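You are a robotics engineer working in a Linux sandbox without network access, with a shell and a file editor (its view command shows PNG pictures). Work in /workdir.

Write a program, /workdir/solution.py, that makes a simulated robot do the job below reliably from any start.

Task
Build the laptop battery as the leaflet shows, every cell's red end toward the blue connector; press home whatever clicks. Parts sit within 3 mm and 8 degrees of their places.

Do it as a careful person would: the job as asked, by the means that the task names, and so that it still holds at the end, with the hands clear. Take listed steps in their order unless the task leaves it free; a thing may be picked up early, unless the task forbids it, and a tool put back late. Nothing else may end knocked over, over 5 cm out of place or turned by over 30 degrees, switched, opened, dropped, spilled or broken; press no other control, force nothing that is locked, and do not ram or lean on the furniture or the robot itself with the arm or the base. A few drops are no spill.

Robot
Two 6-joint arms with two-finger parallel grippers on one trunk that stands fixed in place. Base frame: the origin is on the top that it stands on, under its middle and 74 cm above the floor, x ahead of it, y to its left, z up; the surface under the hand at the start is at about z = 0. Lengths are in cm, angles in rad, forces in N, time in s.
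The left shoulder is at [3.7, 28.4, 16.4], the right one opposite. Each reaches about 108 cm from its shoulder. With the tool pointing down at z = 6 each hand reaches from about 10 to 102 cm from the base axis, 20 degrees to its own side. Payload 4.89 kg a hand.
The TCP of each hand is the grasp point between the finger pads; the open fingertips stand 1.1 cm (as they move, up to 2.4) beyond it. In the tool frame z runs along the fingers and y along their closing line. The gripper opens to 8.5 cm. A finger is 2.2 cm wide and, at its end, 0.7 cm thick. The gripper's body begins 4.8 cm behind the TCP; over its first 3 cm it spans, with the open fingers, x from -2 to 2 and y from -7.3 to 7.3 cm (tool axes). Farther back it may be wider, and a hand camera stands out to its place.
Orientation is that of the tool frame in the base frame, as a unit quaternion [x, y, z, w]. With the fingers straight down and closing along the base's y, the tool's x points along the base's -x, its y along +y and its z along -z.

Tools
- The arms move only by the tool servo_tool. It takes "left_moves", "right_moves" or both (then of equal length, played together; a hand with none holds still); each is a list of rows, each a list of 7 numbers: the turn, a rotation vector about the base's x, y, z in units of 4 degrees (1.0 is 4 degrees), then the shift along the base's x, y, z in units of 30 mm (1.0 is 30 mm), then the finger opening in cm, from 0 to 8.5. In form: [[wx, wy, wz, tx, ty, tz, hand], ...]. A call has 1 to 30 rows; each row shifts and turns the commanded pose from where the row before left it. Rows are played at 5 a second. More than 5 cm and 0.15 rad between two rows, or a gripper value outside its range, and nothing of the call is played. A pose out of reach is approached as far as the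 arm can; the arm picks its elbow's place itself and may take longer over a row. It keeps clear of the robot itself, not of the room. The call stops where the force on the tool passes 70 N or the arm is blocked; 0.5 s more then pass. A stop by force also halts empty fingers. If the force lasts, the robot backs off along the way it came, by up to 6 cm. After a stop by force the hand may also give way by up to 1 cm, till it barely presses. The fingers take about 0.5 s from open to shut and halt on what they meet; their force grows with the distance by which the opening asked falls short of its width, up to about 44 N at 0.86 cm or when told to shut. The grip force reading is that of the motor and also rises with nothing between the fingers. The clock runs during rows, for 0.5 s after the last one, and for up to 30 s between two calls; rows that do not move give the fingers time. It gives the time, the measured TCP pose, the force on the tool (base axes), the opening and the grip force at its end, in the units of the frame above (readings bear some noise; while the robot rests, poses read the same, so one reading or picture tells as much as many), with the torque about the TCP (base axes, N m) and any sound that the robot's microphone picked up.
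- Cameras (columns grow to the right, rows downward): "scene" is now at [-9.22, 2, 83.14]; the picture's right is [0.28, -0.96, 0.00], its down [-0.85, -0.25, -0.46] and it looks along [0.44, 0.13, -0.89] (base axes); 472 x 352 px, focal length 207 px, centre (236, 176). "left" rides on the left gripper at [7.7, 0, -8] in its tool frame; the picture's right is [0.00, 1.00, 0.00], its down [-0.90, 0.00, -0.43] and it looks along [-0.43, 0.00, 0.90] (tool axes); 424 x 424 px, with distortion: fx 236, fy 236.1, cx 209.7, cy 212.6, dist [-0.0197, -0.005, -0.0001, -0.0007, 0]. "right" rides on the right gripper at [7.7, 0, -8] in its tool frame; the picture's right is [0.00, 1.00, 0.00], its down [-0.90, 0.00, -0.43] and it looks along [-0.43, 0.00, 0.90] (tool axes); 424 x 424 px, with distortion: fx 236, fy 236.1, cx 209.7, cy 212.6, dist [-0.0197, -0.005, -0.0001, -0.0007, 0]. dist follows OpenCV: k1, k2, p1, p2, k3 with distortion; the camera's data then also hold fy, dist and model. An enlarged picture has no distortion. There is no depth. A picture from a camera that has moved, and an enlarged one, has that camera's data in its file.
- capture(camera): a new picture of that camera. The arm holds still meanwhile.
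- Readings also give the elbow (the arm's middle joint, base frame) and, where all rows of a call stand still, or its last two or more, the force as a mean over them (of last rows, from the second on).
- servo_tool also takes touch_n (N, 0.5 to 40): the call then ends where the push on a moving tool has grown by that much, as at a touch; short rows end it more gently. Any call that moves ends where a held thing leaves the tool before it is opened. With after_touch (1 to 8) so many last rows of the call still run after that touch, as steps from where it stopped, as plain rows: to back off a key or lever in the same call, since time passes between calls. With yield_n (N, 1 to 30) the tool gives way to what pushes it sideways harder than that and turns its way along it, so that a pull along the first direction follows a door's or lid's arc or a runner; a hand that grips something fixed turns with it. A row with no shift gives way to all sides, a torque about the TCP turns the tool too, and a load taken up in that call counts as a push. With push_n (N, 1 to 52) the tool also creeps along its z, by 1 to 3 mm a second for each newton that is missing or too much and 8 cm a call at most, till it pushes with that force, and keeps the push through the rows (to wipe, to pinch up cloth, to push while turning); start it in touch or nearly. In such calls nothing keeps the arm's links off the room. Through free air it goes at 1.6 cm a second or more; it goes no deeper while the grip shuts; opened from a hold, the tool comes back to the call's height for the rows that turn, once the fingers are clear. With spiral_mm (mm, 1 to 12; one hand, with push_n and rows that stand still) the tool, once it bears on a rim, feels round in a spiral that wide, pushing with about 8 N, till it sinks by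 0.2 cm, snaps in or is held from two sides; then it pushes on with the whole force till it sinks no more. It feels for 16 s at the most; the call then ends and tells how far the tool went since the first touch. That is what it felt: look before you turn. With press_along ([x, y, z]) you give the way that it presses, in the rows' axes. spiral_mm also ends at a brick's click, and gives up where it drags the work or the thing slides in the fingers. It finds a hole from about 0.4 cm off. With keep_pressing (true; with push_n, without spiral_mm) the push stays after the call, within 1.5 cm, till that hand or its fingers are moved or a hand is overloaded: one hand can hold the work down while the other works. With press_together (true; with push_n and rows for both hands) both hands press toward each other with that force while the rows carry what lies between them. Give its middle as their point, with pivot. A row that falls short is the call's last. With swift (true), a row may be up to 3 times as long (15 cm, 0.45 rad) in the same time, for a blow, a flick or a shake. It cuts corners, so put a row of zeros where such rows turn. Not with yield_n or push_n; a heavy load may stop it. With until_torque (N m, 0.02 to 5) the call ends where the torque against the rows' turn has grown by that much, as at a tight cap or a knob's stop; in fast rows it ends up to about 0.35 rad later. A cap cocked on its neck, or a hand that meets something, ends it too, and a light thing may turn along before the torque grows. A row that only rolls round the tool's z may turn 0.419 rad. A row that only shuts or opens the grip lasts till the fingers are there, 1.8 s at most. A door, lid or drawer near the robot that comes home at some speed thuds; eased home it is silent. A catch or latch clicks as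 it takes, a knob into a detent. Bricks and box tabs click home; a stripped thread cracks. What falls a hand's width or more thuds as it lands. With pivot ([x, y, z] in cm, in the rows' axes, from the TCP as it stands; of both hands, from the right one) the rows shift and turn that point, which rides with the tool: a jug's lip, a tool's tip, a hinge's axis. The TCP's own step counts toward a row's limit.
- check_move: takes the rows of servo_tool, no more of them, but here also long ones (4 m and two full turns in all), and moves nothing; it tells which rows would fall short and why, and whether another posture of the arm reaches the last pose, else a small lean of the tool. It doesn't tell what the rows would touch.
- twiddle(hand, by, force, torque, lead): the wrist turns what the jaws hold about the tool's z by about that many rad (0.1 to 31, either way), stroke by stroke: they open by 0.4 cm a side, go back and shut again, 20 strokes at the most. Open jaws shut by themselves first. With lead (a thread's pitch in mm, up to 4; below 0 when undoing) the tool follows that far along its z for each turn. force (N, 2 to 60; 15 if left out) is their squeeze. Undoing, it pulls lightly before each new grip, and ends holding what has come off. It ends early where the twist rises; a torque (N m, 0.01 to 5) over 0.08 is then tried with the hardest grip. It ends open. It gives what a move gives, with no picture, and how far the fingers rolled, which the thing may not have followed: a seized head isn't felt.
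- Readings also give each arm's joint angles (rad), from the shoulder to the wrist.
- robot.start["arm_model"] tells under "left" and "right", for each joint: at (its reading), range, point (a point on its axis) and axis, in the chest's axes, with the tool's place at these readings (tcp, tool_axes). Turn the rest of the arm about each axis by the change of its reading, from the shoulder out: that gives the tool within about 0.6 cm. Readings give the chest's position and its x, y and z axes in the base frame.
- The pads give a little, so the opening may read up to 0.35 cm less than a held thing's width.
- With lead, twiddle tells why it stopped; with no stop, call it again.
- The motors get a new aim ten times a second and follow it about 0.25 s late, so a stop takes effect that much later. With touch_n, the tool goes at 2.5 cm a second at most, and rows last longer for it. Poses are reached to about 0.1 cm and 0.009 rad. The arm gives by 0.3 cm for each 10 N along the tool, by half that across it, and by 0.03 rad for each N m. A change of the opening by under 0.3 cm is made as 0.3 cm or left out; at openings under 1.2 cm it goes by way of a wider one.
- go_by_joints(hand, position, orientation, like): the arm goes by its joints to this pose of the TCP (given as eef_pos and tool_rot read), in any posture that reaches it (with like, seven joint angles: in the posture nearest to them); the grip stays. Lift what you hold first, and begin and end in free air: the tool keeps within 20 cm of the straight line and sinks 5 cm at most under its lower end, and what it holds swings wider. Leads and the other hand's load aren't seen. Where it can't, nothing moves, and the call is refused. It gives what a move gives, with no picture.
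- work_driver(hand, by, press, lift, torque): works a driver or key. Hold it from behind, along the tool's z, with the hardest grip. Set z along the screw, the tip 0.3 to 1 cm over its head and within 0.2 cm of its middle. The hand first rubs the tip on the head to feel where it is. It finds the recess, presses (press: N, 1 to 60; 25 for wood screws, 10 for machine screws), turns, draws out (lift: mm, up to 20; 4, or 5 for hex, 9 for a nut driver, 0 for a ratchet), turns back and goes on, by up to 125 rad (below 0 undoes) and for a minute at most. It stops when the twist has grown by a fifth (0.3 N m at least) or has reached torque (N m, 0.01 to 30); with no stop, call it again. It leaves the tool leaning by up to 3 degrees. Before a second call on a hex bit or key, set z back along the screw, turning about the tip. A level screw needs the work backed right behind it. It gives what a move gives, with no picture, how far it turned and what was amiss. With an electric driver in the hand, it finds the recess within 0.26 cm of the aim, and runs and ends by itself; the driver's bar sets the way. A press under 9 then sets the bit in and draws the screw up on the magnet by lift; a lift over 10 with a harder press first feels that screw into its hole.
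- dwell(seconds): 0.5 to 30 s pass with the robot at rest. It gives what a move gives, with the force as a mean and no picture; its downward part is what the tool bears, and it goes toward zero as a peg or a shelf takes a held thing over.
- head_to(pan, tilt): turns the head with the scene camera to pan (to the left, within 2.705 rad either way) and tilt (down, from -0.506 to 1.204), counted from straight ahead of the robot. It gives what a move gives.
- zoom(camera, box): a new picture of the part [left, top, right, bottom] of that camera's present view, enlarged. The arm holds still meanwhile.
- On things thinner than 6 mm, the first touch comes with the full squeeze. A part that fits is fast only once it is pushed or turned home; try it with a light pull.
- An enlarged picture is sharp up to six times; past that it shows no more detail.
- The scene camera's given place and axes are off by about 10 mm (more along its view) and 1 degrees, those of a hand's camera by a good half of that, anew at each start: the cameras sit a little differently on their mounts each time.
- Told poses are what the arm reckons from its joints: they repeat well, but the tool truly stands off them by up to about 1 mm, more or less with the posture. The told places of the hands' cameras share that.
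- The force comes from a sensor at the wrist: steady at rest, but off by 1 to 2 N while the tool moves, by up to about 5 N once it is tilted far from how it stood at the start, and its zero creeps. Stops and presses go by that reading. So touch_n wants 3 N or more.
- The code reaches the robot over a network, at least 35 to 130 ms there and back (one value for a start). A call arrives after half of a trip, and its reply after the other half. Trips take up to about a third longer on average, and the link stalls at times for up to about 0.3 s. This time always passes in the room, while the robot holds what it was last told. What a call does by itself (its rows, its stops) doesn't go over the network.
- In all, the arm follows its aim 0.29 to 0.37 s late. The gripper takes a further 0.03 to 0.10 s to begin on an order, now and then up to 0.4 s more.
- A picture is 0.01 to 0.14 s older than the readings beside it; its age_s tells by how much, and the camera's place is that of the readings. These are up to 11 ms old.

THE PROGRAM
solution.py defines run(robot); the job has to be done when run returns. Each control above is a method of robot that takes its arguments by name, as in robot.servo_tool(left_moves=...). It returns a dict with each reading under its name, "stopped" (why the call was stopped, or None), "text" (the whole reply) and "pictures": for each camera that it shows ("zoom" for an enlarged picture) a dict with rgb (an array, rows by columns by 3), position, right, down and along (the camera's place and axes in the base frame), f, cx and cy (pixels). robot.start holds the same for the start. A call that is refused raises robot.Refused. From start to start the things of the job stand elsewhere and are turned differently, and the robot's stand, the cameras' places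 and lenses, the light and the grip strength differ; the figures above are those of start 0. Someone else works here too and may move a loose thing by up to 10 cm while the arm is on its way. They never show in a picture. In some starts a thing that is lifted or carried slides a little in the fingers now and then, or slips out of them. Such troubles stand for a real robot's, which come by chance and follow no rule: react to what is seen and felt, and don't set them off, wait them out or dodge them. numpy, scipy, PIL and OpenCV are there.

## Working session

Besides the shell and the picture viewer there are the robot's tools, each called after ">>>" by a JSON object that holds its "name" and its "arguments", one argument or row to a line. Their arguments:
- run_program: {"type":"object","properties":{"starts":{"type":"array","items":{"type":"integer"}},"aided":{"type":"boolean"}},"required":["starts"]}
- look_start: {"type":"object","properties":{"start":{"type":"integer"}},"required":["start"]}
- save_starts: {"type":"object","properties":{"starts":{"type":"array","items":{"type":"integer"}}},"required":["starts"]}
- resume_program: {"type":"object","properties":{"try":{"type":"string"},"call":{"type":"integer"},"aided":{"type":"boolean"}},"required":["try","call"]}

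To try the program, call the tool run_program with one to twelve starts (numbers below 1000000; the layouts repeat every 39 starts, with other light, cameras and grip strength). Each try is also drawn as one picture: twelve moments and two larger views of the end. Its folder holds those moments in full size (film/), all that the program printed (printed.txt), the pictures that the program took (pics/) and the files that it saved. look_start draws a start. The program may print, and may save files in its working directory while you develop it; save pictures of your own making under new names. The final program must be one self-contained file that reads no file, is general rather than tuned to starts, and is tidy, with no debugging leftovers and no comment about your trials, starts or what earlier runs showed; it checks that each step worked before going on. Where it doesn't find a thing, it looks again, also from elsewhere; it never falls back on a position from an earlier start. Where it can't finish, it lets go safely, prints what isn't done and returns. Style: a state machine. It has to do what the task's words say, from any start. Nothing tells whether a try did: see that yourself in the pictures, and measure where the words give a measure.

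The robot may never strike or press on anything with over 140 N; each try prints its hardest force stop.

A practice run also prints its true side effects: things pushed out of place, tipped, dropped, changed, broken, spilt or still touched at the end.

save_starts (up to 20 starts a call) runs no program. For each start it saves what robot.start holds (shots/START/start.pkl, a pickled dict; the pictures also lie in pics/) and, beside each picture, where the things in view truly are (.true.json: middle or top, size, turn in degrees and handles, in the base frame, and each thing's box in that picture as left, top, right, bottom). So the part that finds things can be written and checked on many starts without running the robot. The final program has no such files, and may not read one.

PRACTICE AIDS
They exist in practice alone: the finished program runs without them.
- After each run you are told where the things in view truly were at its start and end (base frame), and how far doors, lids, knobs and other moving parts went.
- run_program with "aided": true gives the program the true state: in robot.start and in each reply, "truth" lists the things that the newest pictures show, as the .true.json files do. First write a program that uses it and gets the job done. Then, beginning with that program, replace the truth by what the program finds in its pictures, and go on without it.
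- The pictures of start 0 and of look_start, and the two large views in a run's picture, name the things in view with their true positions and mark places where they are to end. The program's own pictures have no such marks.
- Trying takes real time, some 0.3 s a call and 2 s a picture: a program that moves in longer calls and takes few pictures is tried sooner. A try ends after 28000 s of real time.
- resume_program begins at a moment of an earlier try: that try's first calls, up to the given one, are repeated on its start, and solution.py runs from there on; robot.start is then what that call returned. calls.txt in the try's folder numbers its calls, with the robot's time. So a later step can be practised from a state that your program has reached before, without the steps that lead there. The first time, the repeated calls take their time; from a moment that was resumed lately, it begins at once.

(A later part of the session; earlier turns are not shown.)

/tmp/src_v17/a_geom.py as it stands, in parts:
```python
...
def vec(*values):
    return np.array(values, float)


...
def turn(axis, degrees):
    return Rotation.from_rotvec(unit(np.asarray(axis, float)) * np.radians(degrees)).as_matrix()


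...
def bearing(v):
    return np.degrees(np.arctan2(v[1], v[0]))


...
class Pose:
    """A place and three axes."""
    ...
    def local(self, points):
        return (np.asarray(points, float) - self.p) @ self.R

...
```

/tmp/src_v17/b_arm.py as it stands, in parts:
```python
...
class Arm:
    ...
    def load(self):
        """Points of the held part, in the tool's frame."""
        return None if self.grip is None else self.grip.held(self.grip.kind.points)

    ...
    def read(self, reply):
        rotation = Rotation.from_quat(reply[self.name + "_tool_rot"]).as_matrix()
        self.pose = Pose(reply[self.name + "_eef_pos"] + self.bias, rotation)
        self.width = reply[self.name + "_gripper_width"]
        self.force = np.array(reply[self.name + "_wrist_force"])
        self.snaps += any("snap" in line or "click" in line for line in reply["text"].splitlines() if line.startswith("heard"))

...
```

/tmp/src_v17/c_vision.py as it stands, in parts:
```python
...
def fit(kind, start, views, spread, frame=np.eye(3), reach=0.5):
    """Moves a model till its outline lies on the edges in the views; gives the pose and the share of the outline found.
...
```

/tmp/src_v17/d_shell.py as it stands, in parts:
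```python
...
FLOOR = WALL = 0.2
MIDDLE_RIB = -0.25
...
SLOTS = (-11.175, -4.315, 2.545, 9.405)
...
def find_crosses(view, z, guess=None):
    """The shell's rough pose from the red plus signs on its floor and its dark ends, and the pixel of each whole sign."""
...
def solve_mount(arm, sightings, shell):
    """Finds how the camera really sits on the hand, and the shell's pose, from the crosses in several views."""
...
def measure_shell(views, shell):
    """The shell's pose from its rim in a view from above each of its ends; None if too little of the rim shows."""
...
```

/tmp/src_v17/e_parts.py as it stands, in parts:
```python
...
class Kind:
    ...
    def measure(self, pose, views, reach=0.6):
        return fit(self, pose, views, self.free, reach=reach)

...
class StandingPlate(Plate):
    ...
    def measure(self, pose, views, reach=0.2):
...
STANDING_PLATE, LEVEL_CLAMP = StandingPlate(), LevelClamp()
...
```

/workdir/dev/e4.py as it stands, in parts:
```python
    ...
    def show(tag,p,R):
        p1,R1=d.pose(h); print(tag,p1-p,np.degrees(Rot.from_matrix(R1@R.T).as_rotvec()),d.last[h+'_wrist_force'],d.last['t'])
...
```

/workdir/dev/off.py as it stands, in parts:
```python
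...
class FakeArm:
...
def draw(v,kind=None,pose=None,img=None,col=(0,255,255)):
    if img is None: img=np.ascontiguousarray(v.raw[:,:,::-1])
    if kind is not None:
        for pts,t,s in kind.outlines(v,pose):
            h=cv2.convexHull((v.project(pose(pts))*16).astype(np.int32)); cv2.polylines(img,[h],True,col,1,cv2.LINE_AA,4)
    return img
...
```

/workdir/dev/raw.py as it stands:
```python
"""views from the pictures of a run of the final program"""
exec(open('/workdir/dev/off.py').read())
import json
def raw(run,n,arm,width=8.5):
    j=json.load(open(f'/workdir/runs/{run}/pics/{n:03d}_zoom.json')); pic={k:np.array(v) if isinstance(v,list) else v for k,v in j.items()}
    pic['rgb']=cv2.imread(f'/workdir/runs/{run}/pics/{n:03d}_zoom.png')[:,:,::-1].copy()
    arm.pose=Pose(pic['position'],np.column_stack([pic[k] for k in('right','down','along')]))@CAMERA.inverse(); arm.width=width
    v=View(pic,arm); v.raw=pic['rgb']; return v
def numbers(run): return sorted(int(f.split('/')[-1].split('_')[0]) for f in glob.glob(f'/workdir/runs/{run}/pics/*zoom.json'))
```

View /tmp/m.png

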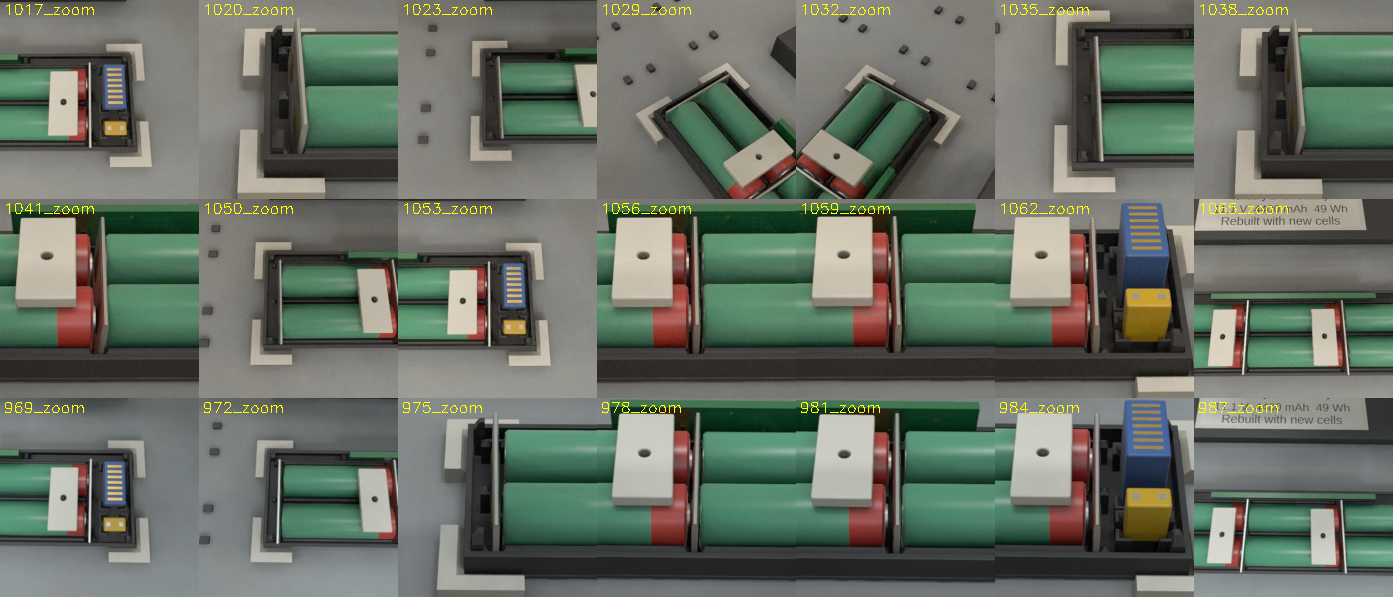

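```bash
cd /workdir && python3 dev/sheet.py -r -c 3 -s 1.1 -g 0.75 runs/081_start507/pics/{1020,1038,1041,1035,1050,1056}_zoom.png; sed -n 1,155p src/c_vision.py
```

```text
# ---------------------------------------------------------------- pictures

HUES = {"red": (3, 20, 0.40), "green": (140, 42, 0.27), "gold": (43, 13, 0.48), "blue": (218, 20, 0.42),
        "orange": (24, 9, 0.60)}


def ramp(values, middle, width):
    return np.clip((values - middle) / width + 0.5, 0, 1)


class View:
    """One picture with its camera."""

    def __init__(self, picture, arm):
        self.arm = arm
        self.told = Pose(picture["position"] + arm.offset, np.column_stack([picture[k] for k in ("right", "down", "along")]))
        self.f, self.centre = picture["f"], vec(picture["cx"], picture["cy"])
        rgb = cv2.GaussianBlur(picture["rgb"].astype(np.float32) / 255, (0, 0), 0.7)
        if arm.white is None:
            arm.white = self.colour_cast(rgb)
        self.rgb = rgb / arm.white
        self.grey = self.rgb.mean(axis=2)
        self.hue, self.saturation, self.value = cv2.split(cv2.cvtColor(self.rgb, cv2.COLOR_RGB2HSV))
        self.maps, self.blind = {}, np.zeros(self.grey.shape, np.float32)
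        self.hide(hand_solids(arm.pose, arm.width)[:FINGER_BOXES], 0.04)

    @staticmethod
    def colour_cast(rgb):
        """The colour of the pale things that fill most of a wide view."""
        pixels = rgb.reshape(-1, 3)
        top = pixels.max(axis=1)
        pale = pixels[(top > np.median(top) * 0.7) & (top < 0.98) & (pixels.min(axis=1) > 0.68 * top)]
        cast = np.mean(pale / pale.mean(axis=1, keepdims=True), axis=0) if len(pale) else np.ones(3)
        return cast.astype(np.float32)

    @property
    def camera(self):
        return self.told @ self.arm.mount

    def project(self, points):
        q = self.camera.local(points)
        return self.centre + self.f * q[..., :2] / np.maximum(q[..., 2:], 0.1)

    def scale(self, point):
        """Pixels to the cm at a point."""
        return self.f / max(self.camera.local(point)[2], 0.1)

    def rays(self, pixels):
        q = (np.asarray(pixels, float) - self.centre) / self.f
        return np.concatenate([q, np.ones_like(q[..., :1])], axis=-1) @ self.camera.R.T

    def at_height(self, pixels, z):
        rays, origin = self.rays(pixels), self.camera.p
        return origin + rays * ((z - origin[2]) / np.minimum(rays[..., 2:], -0.05))

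    def inside(self, pixels, margin=0):
        return np.all((pixels >= margin) & (pixels <= np.array(self.grey.shape[::-1]) - 1 - margin), axis=-1)

    def sample(self, image, pixels):
        return map_coordinates(image, [pixels[..., 1], pixels[..., 0]], order=1, mode="nearest")

    def shades(self, pixels):
        """The logarithm of the brightness at the pixels, masked where they are out of the picture or hidden."""
        shown = self.inside(pixels, 4) & (self.sample(cv2.dilate(self.blind, np.ones((9, 9))), pixels) < 0.5)
        return np.ma.masked_array(np.log(self.sample(self.grey, pixels) + 0.02), ~shown)

    def tint(self, name):
        """How much each pixel has the named colour or shade."""
        if name not in self.maps:
            self.maps[name] = self.make_tint(name).astype(np.float32)
        return self.maps[name]

    def make_tint(self, name):
        if name == "cell":
            return np.minimum(1, cv2.morphologyEx(self.tint("green") + self.tint("red"), cv2.MORPH_CLOSE, np.ones((5, 5))))
        if name == "circuit":
            hue = cv2.cvtColor(cv2.GaussianBlur(self.rgb, (0, 0), 1.2), cv2.COLOR_RGB2HSV)[..., 0]
            return self.tint("green") * (1 - 0.7 * ramp(hue, 153, 14))
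        if name == "bright":
            return np.log(np.maximum(self.rgb.min(axis=2), 0.03)) * 2.2
        if name == "dark":
            return -np.minimum(self.value / np.percentile(self.value, 85), 1) * 1.8
        if name == "pale":
            shrink = 2 / self.scale(self.at_height(vec(212, 212), 1))
            small = cv2.resize(np.clip(self.grey * 200, 1, 255).astype(np.uint8), None, None, shrink, shrink, cv2.INTER_AREA)
            return self.grey * 200 / cv2.resize(cv2.medianBlur(small, 15), self.grey.shape[::-1]) * (self.saturation < 0.25)
        hue, spread, least = HUES[name]
        return ramp(spread - np.abs(wrap(self.hue - hue)), 0, 8) * ramp(self.saturation, least, 0.2) * ramp(self.value, 0.1, 0.08)

    def mask(self, tint, level, operation=cv2.MORPH_OPEN, pixels=3):
        return cv2.morphologyEx((self.tint(tint) > level).astype(np.uint8), operation, np.ones((pixels, pixels))) > 0

    def covered(self, solids, margin):
        """Which pixels the solids cover."""
        mask = np.zeros(self.grey.shape, np.uint8)
        for solid in solids:
            points = solid.corners(margin)
            if self.camera.local(points)[:, 2].min() > 0.5:
                cv2.fillConvexPoly(mask, cv2.convexHull(self.project(points).round().astype(np.int32)), 1)
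        return mask > 0

    def hide(self, solids, margin):
        """Marks the pixels that the solids cover as telling nothing of what is behind them."""
        self.blind[self.covered(solids, margin)] = 1

    def blobs(self, mask, z):
        """The patches of a mask as (middle, area, outline), laid on the level z."""
        count, labels, stats, middles = cv2.connectedComponentsWithStats((mask & (self.blind < 0.5)).astype(np.uint8))
        found = []
        for index in range(1, count):
            if stats[index, cv2.CC_STAT_AREA] >= 4:
                middle, across, down = self.at_height(middles[index] + [[0, 0], [1, 0], [0, 1]], z)
                area = stats[index, cv2.CC_STAT_AREA] * np.linalg.norm(np.cross(across - middle, down - middle))
                hull = cv2.convexHull(np.argwhere(labels == index)[:, ::-1].astype(np.int32))[:, 0]
                found.append((middle, area, self.at_height(hull, z)))
        return found

    def edges(self, points, pose, tint, sign, reach):
        """Spots on the outline of a convex body, their outward normals, and where the picture has its edge."""
        pixels = self.project(pose(points))
        order = ConvexHull(pixels, qhull_options="QJ").vertices
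        nexts = np.roll(order, -1)
        sides = pixels[nexts] - pixels[order]
        lengths = np.maximum(np.linalg.norm(sides, axis=1), 1e-9)
        counts = np.round(lengths / max(5, lengths.sum() / 110)).astype(int)
        counts = np.maximum(counts, (5 if len(order) <= 6 else 1) * (lengths > 2))
        index = np.repeat(np.arange(len(order)), counts)
        share = np.concatenate([np.linspace(0, 1, n + 2)[1:-1] for n in counts])[:, None]
        spots = points[order[index]] * (1 - share) + points[nexts[index]] * share
        normals = sides[index][:, ::-1] * (1, -1) / lengths[index][:, None]
        pixels = self.project(pose(spots))
        shown = self.inside(pixels, 4) & (self.sample(self.blind, pixels) < 0.5)
        spots, normals, pixels = spots[shown], normals[shown], pixels[shown]
        if not len(spots):
            return spots, normals, pixels, np.zeros(0, bool)
        span = max(2.0, reach * self.scale(pose.p))
        band = int(np.clip(span / 2, 4, 8))
        offsets = np.arange(-int(2 * span) - band, int(2 * span) + band + 1) / 2
        sums = np.cumsum(self.sample(self.tint(tint), pixels[:, None] + offsets[:, None] * normals[:, None]), axis=1)
        steps = (2 * sums[:, band:-band] - sums[:, :-2 * band] - sums[:, 2 * band:]) / band
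        steps = sign * steps if sign else np.abs(steps)
        offsets = offsets[band:-band] + 0.25
        best = np.argmax(steps * (1 - 0.35 * (offsets / span) ** 2), axis=1)
        peak = steps[np.arange(len(best)), best]
        near = np.abs(offsets - offsets[best][:, None]) <= band / 2
        weights = np.maximum(steps - 0.6 * peak[:, None], 0) * near + 1e-9 * near
        shift = (weights * offsets).sum(axis=1) / weights.sum(axis=1)
        return spots, normals, pixels + shift[:, None] * normals, peak > 0.25


LEVEL = vec(0.5, 0.5, 0.02, 0.1, 0.1, 10)
```

View /tmp/m.png

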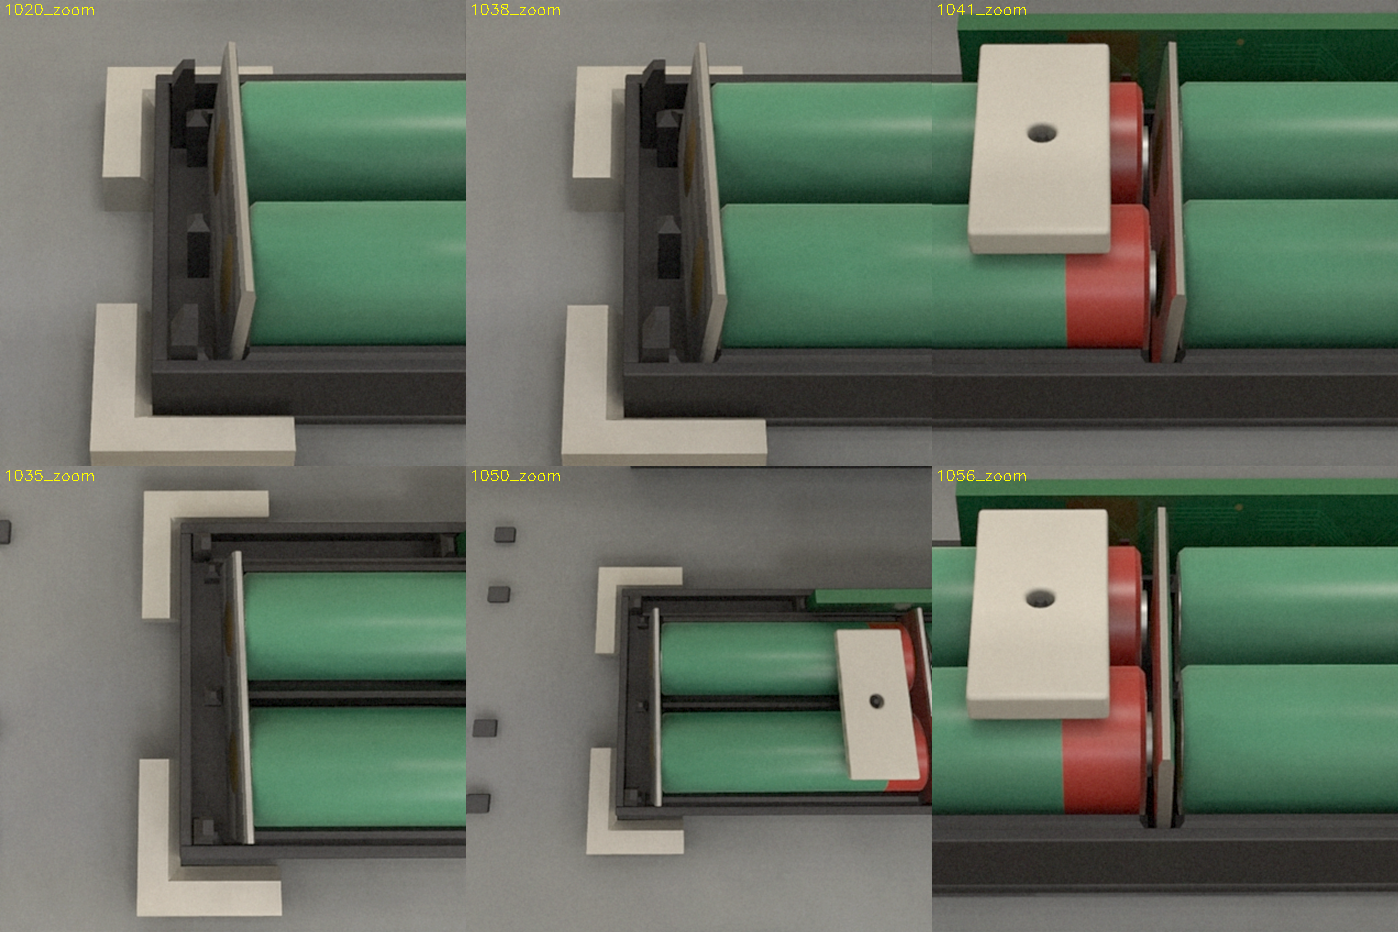

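```bash
cd /workdir && cat > /tmp/r507.py <<'E'
exec(open('/workdir/dev/raw.py').read())
run='081_start507'; N=numbers(run)
arm=FakeArm('right')
if __name__=='__main__':
    print(N[:30]); 
    for n in N[:22]:
        j=json.load(open(f'/workdir/runs/{run}/pics/{n:03d}_zoom.json')); print(n,j['position'],j['f'])
E
python3 /tmp/r507.py; grep -n "def solve_mount" -A28 src/d_shell.py; grep -n "def align" -A16 src/b_arm.py
```

```text
[4, 5, 6, 12, 17, 21, 25, 28, 32, 35, 41, 45, 48, 54, 57, 61, 64, 65, 69, 70, 73, 74, 78, 79, 80, 81, 82, 83, 103, 106]
4 [29.53, 36.96, 50.92] 223.3
5 [29.44, -24.93, 50.98] 223.3
6 [29.53, 36.96, 50.92] 615.6
12 [29.25, -10.11, 20.64] 453.5
17 [29.24, 6.69, 20.01] 346.1
21 [27.89, 11.99, 23.18] 397.8
25 [28.16, 3.97, 33.19] 591.8
28 [27.73, -4.05, 23.19] 397.7
32 [29.3, 1.36, 20.03] 346.1
35 [29.41, 18.12, 20.6] 452.4
41 [29.41, -9.34, 20.79] 453.6
45 [29.53, 7.4, 20.17] 348.4
48 [28.0, 12.72, 23.32] 401.4
54 [28.47, 4.82, 33.27] 594.7
57 [28.05, -3.19, 23.2] 395.7
61 [29.64, 2.08, 20.13] 347.6
64 [29.66, 18.84, 20.66] 452.2
65 [29.67, 18.83, 20.67] 223.3
69 [22.31, 13.66, 34.85] 223.3
70 [22.31, 13.66, 34.85] 622.5
73 [22.22, -1.39, 34.81] 223.3
74 [22.22, -1.38, 34.81] 622.8
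56:def solve_mount(arm, sightings, shell):
57-    """Finds how the camera really sits on the hand, and the shell's pose, from the crosses in several views."""
58-    def unpack(q):
59-        return (Pose(q[:3], Rotation.from_rotvec(q[3:6]).as_matrix()),
60-                Pose(shell.p + q[6:9], turn(UP, q[9]) @ shell.R))
61-
62-    def misses(q):
63-        arm.mount, pose = unpack(q)
64-        seen = [(view.project(pose(CROSSES[i])) - pixel) / view.scale(pose(CROSSES[i]))
65-                for view, crosses in sightings for i, pixel in crosses.items()]
66-        return np.concatenate([np.ravel(seen), 0.02 * q[:3], 1.2 * q[3:6]])
67-
68-    result = least_squares(misses, np.zeros(10), loss="soft_l1", f_scale=0.03, x_scale="jac")
69-    error = np.sqrt(np.mean(misses(result.x)[:-6] ** 2))
70-    return unpack(result.x)[1], error
71-
72-
73-def find_board(views, board):
74-    """The job board's pose from the white brackets round the shell, in a view from above each end; None if they don't show."""
75-    shifts, middles = np.array([(u, v, 0) for u, v in product(np.arange(-25, 26) / 10, repeat=2)]), []
76-    for end, view in zip((-1, 1), sorted(views, key=lambda view: board.local(view.camera.p)[0])):
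77-        contrasts = []
78-        for side, (tip, outward) in product((-1, 1), (((10.9, 3.35, 0.5), Y), ((12.65, 1.6, 0.5), X))):
79-            bar = np.linspace(tip, (12.65, 3.35, 0.5), 8)
80-            inner, outer = (view.project(board((bar + out * outward) * (end, side, 1) + shifts[:, None])) for out in (0, 0.45))
81-            contrasts.append(np.mean(np.log((view.sample(view.grey, inner) + 0.02) / (view.sample(view.grey, outer) + 0.02)), axis=1))
82-        merits = np.min(contrasts, axis=0)
83-        if merits.max() < 0.12:
84-            return None
87:    def align(self, picture):
88-        """Brings the pose readings into line with the place that a picture tells for the camera."""
89-        self.correct(picture["position"] + self.offset + self.felt - self.pose(self.camera.p))
90-
91-    def trim(self, change):
92-        """Corrects the pose readings for good, by what a touch has shown."""
93-        self.felt = self.felt + change
94-        self.correct(change)
95-
96-    def correct(self, change):
97-        self.bias, self.pose, self.aim = self.bias + change, self.pose.shifted(change), self.aim.shifted(change)
98-
99-    # kinematics
100-
101-    def wrist(self, p, z):
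102-        """The wrist's middle, the way that the arm points, and the way from the forearm's end to the wrist."""
103-        middle = p - WRIST_TO_TCP * z
```

```bash
cd /workdir && cat > /tmp/r507.py <<'E'
exec(open('/workdir/dev/raw.py').read())
run='081_start507'; N=numbers(run)
arm=FakeArm('right'); raw(run,5,arm)
shell=find_crosses(raw(run,54,arm),1+FLOOR)[0]
S=[(v,find_crosses(v,1+FLOOR,shell)[1]) for v in (raw(run,n,arm) for n in (41,45,48,54,57,61,64))]
shell,err=solve_mount(arm,S,shell)
i=N.index(1017); shell=measure_shell([raw(run,n,arm) for n in N[i-1:i+1]],shell)
def seat(k): return shell@Pose((SLOTS[k],MIDDLE_RIB,1.1))
if __name__=='__main__':
    print(shell.p,err,N[i-3:i+3]); ims=[]
    for n,k in((1020,0),(1038,0),(1041,1)):
        v=raw(run,n,arm); s=seat(k)
        for shift in (0,0.18,-0.18):
            for lean in (0,9,-9):
                p,sup=fit(STANDING_PLATE,s@Pose((shift,0,0),turn(Y,lean)),[v],vec(0.2,0.05,0.05,0.5,10,3),s.R,0.2)
                print(n,shift,lean,'sup %.2f lean %.1f yaw %.1f'%(sup,np.degrees(np.arcsin(p.R[:,2]@s.R[:,0])),bearing(p.R[:,0]@s.R)),s.local(p.p))
        p,sup=STANDING_PLATE.measure(s,[v]); print('=>',sup,np.degrees(np.arcsin(p.R[:,2]@s.R[:,0]))); ims.append(draw(v,STANDING_PLATE,p)[60:400,130:300])
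    show(ims,3,2.4)
E
python3 /tmp/r507.py
```

```text
[29.97  5.64  0.96] 0.010501131470443209 [1000, 1003, 1014, 1017, 1020, 1023]
1020 0 0 sup 0.77 lean 3.9 yaw 0.7 [0.08 0.01 0.03]
1020 0 9 sup 0.77 lean 4.3 yaw 0.7 [0.08 0.01 0.03]
1020 0 -9 sup 0.56 lean -23.1 yaw -0.5 [ 0.21 -0.1  -0.11]
1020 0.18 0 sup 0.77 lean 3.6 yaw 0.7 [0.09 0.01 0.03]
1020 0.18 9 sup 0.77 lean 4.0 yaw 0.7 [0.08 0.01 0.03]
1020 0.18 -9 sup 0.77 lean 3.2 yaw 0.7 [0.09 0.01 0.03]
1020 -0.18 0 sup 0.56 lean 11.2 yaw -0.1 [-0.33 -0.09 -0.09]
1020 -0.18 9 sup 0.57 lean 7.4 yaw -4.8 [-0.13 -0.09 -0.09]
1020 -0.18 -9 sup 0.54 lean 13.6 yaw 1.2 [-0.39 -0.09 -0.08]
=> 0.7709270150482246 4.323117491827546
1038 0 0 sup 0.77 lean 3.7 yaw 0.7 [ 0.05 -0.    0.02]
1038 0 9 sup 0.76 lean 4.0 yaw 0.8 [0.04 0.   0.03]
1038 0 -9 sup 0.50 lean -18.3 yaw -0.4 [0.08 0.   0.01]
1038 0.18 0 sup 0.77 lean 3.2 yaw 0.7 [0.06 0.   0.02]
1038 0.18 9 sup 0.77 lean 3.6 yaw 0.7 [ 0.05 -0.    0.02]
1038 0.18 -9 sup 0.76 lean 2.8 yaw 0.7 [0.06 0.   0.02]
1038 -0.18 0 sup 0.52 lean 11.6 yaw 0.1 [-0.38 -0.1  -0.11]
1038 -0.18 9 sup 0.68 lean 8.3 yaw 0.8 [-0.02 -0.05 -0.04]
1038 -0.18 -9 sup 0.53 lean 11.7 yaw 0.8 [-0.4 -0.1 -0.1]
=> 0.767554495117235 3.6580058256849703
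1041 0 0 sup 0.86 lean 7.1 yaw -0.6 [0.04 0.03 0.03]
1041 0 9 sup 0.86 lean 8.1 yaw -0.6 [0.03 0.03 0.03]
1041 0 -9 sup 0.61 lean -13.4 yaw 0.6 [ 0.01 -0.01 -0.02]
1041 0.18 0 sup 0.86 lean 5.1 yaw -0.6 [0.07 0.02 0.02]
1041 0.18 9 sup 0.86 lean 6.3 yaw -0.6 [0.06 0.03 0.02]
1041 0.18 -9 sup 0.86 lean 4.7 yaw -0.6 [0.08 0.02 0.02]
1041 -0.18 0 sup 0.60 lean 6.5 yaw 0.6 [-0.31 -0.   -0.02]
1041 -0.18 9 sup 0.57 lean 5.9 yaw -5.6 [-0.09 -0.07 -0.07]
1041 -0.18 -9 sup 0.62 lean 7.5 yaw 0.6 [-0.32 -0.03 -0.04]
=> 0.8616912270497512 8.096522332952917
```

View /tmp/m.png

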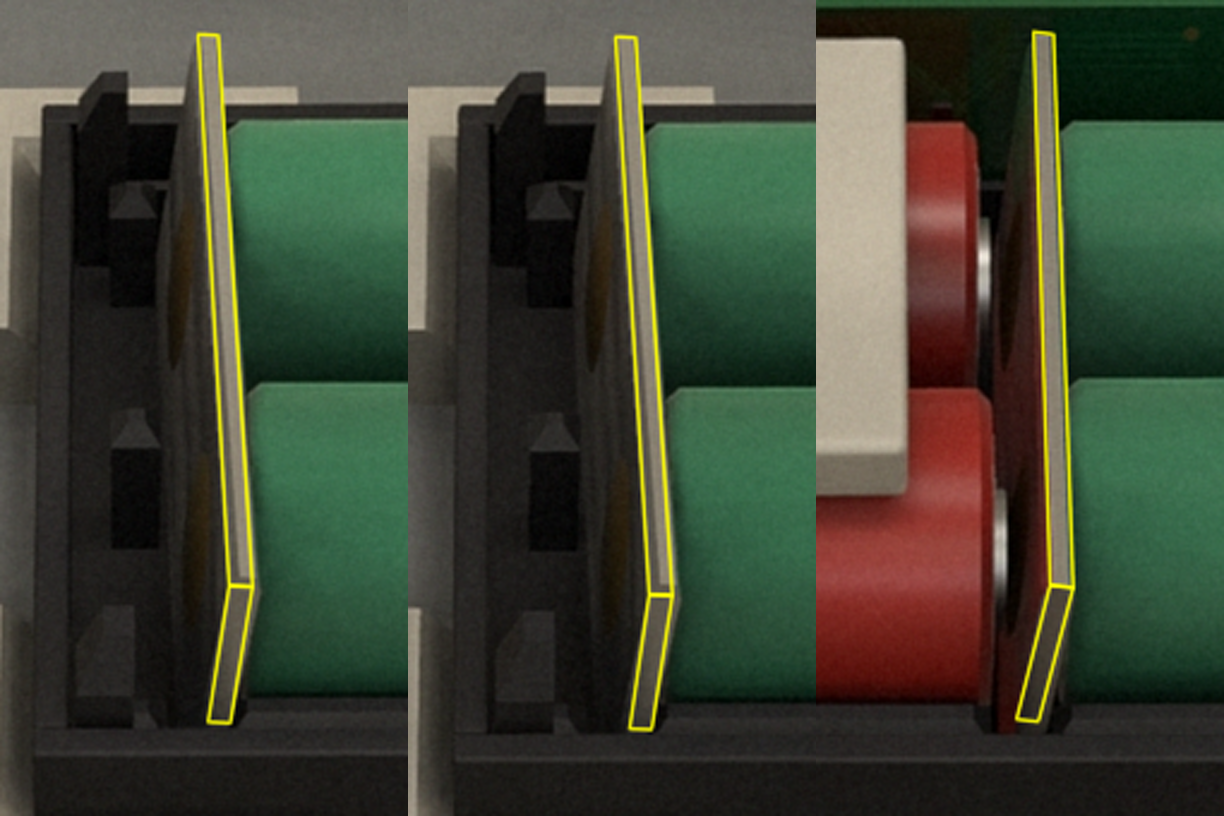

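```bash
cd /workdir && md5sum solution.py /tmp/solution_v17_final.py && wc -l solution.py && python3 -m py_compile solution.py && echo compiled && grep -nE "open\(|pickle|\.true|truth|imwrite|\.save\(|np\.load|imread" solution.py; grep -nE "^(import|from) " solution.py; ls; ls -d */ | head -30
```

```text
40dee2095050d5998b169f56d6197c4c  solution.py
40dee2095050d5998b169f56d6197c4c  /tmp/solution_v17_final.py
2701 solution.py
compiled
2:from functools import lru_cache
3:from itertools import chain, combinations, islice, product
5:import cv2
6:import numpy as np
7:from scipy.ndimage import gaussian_filter1d, map_coordinates
8:from scipy.optimize import least_squares
9:from scipy.spatial import ConvexHull
10:from scipy.spatial.transform import Rotation
__pycache__
build.sh
dev
pics
runs
shots
solution.py
src
start0
__pycache__/
dev/
pics/
runs/
shots/
src/
start0/
```

```bash
cd /workdir && ls runs | tail -30; for f in $(find runs -path '*08[01]*' -name printed.txt | sort); do echo "$f: $(tail -n 1 $f | cut -c1-100)"; done
```

```text
079_start448
079_start451
079_start454
079_start457
079_start460
079_start463
080_start353
080_start356
080_start359
080_start362
080_start365
080_start368
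080_start371
080_start374
080_start377
080_start380
080_start383
080_start386
081_start507
081_start511
081_start513
081_start517
081_start520
081_start525
081_start529
081_start534
081_start538
081_start543
081_start544
081_start545
runs/080_start353/printed.txt: The battery is built.
runs/080_start356/printed.txt: The battery is built.
runs/080_start359/printed.txt: The battery is built.
runs/080_start362/printed.txt: The battery is built.
runs/080_start365/printed.txt: The battery is built.
runs/080_start368/printed.txt: The battery is built.
runs/080_start371/printed.txt: The battery is built.
runs/080_start374/printed.txt: The battery is built.
runs/080_start377/printed.txt: The battery is built.
runs/080_start380/printed.txt: The battery is built.
runs/080_start383/printed.txt: The battery is built.
runs/080_start386/printed.txt: The battery is built.
runs/081_start507/printed.txt: The battery is built.
runs/081_start511/printed.txt: The battery is built.
runs/081_start513/printed.txt: The battery is built.
runs/081_start517/printed.txt: The battery is built.
runs/081_start520/printed.txt: The battery is built.
runs/081_start525/printed.txt: The battery is built.
runs/081_start529/printed.txt: The battery is built.
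runs/081_start534/printed.txt: The battery is built.
runs/081_start538/printed.txt: The battery is built.
runs/081_start543/printed.txt: The battery is built.
runs/081_start544/printed.txt: The battery is built.
runs/081_start545/printed.txt: The battery is built.
```

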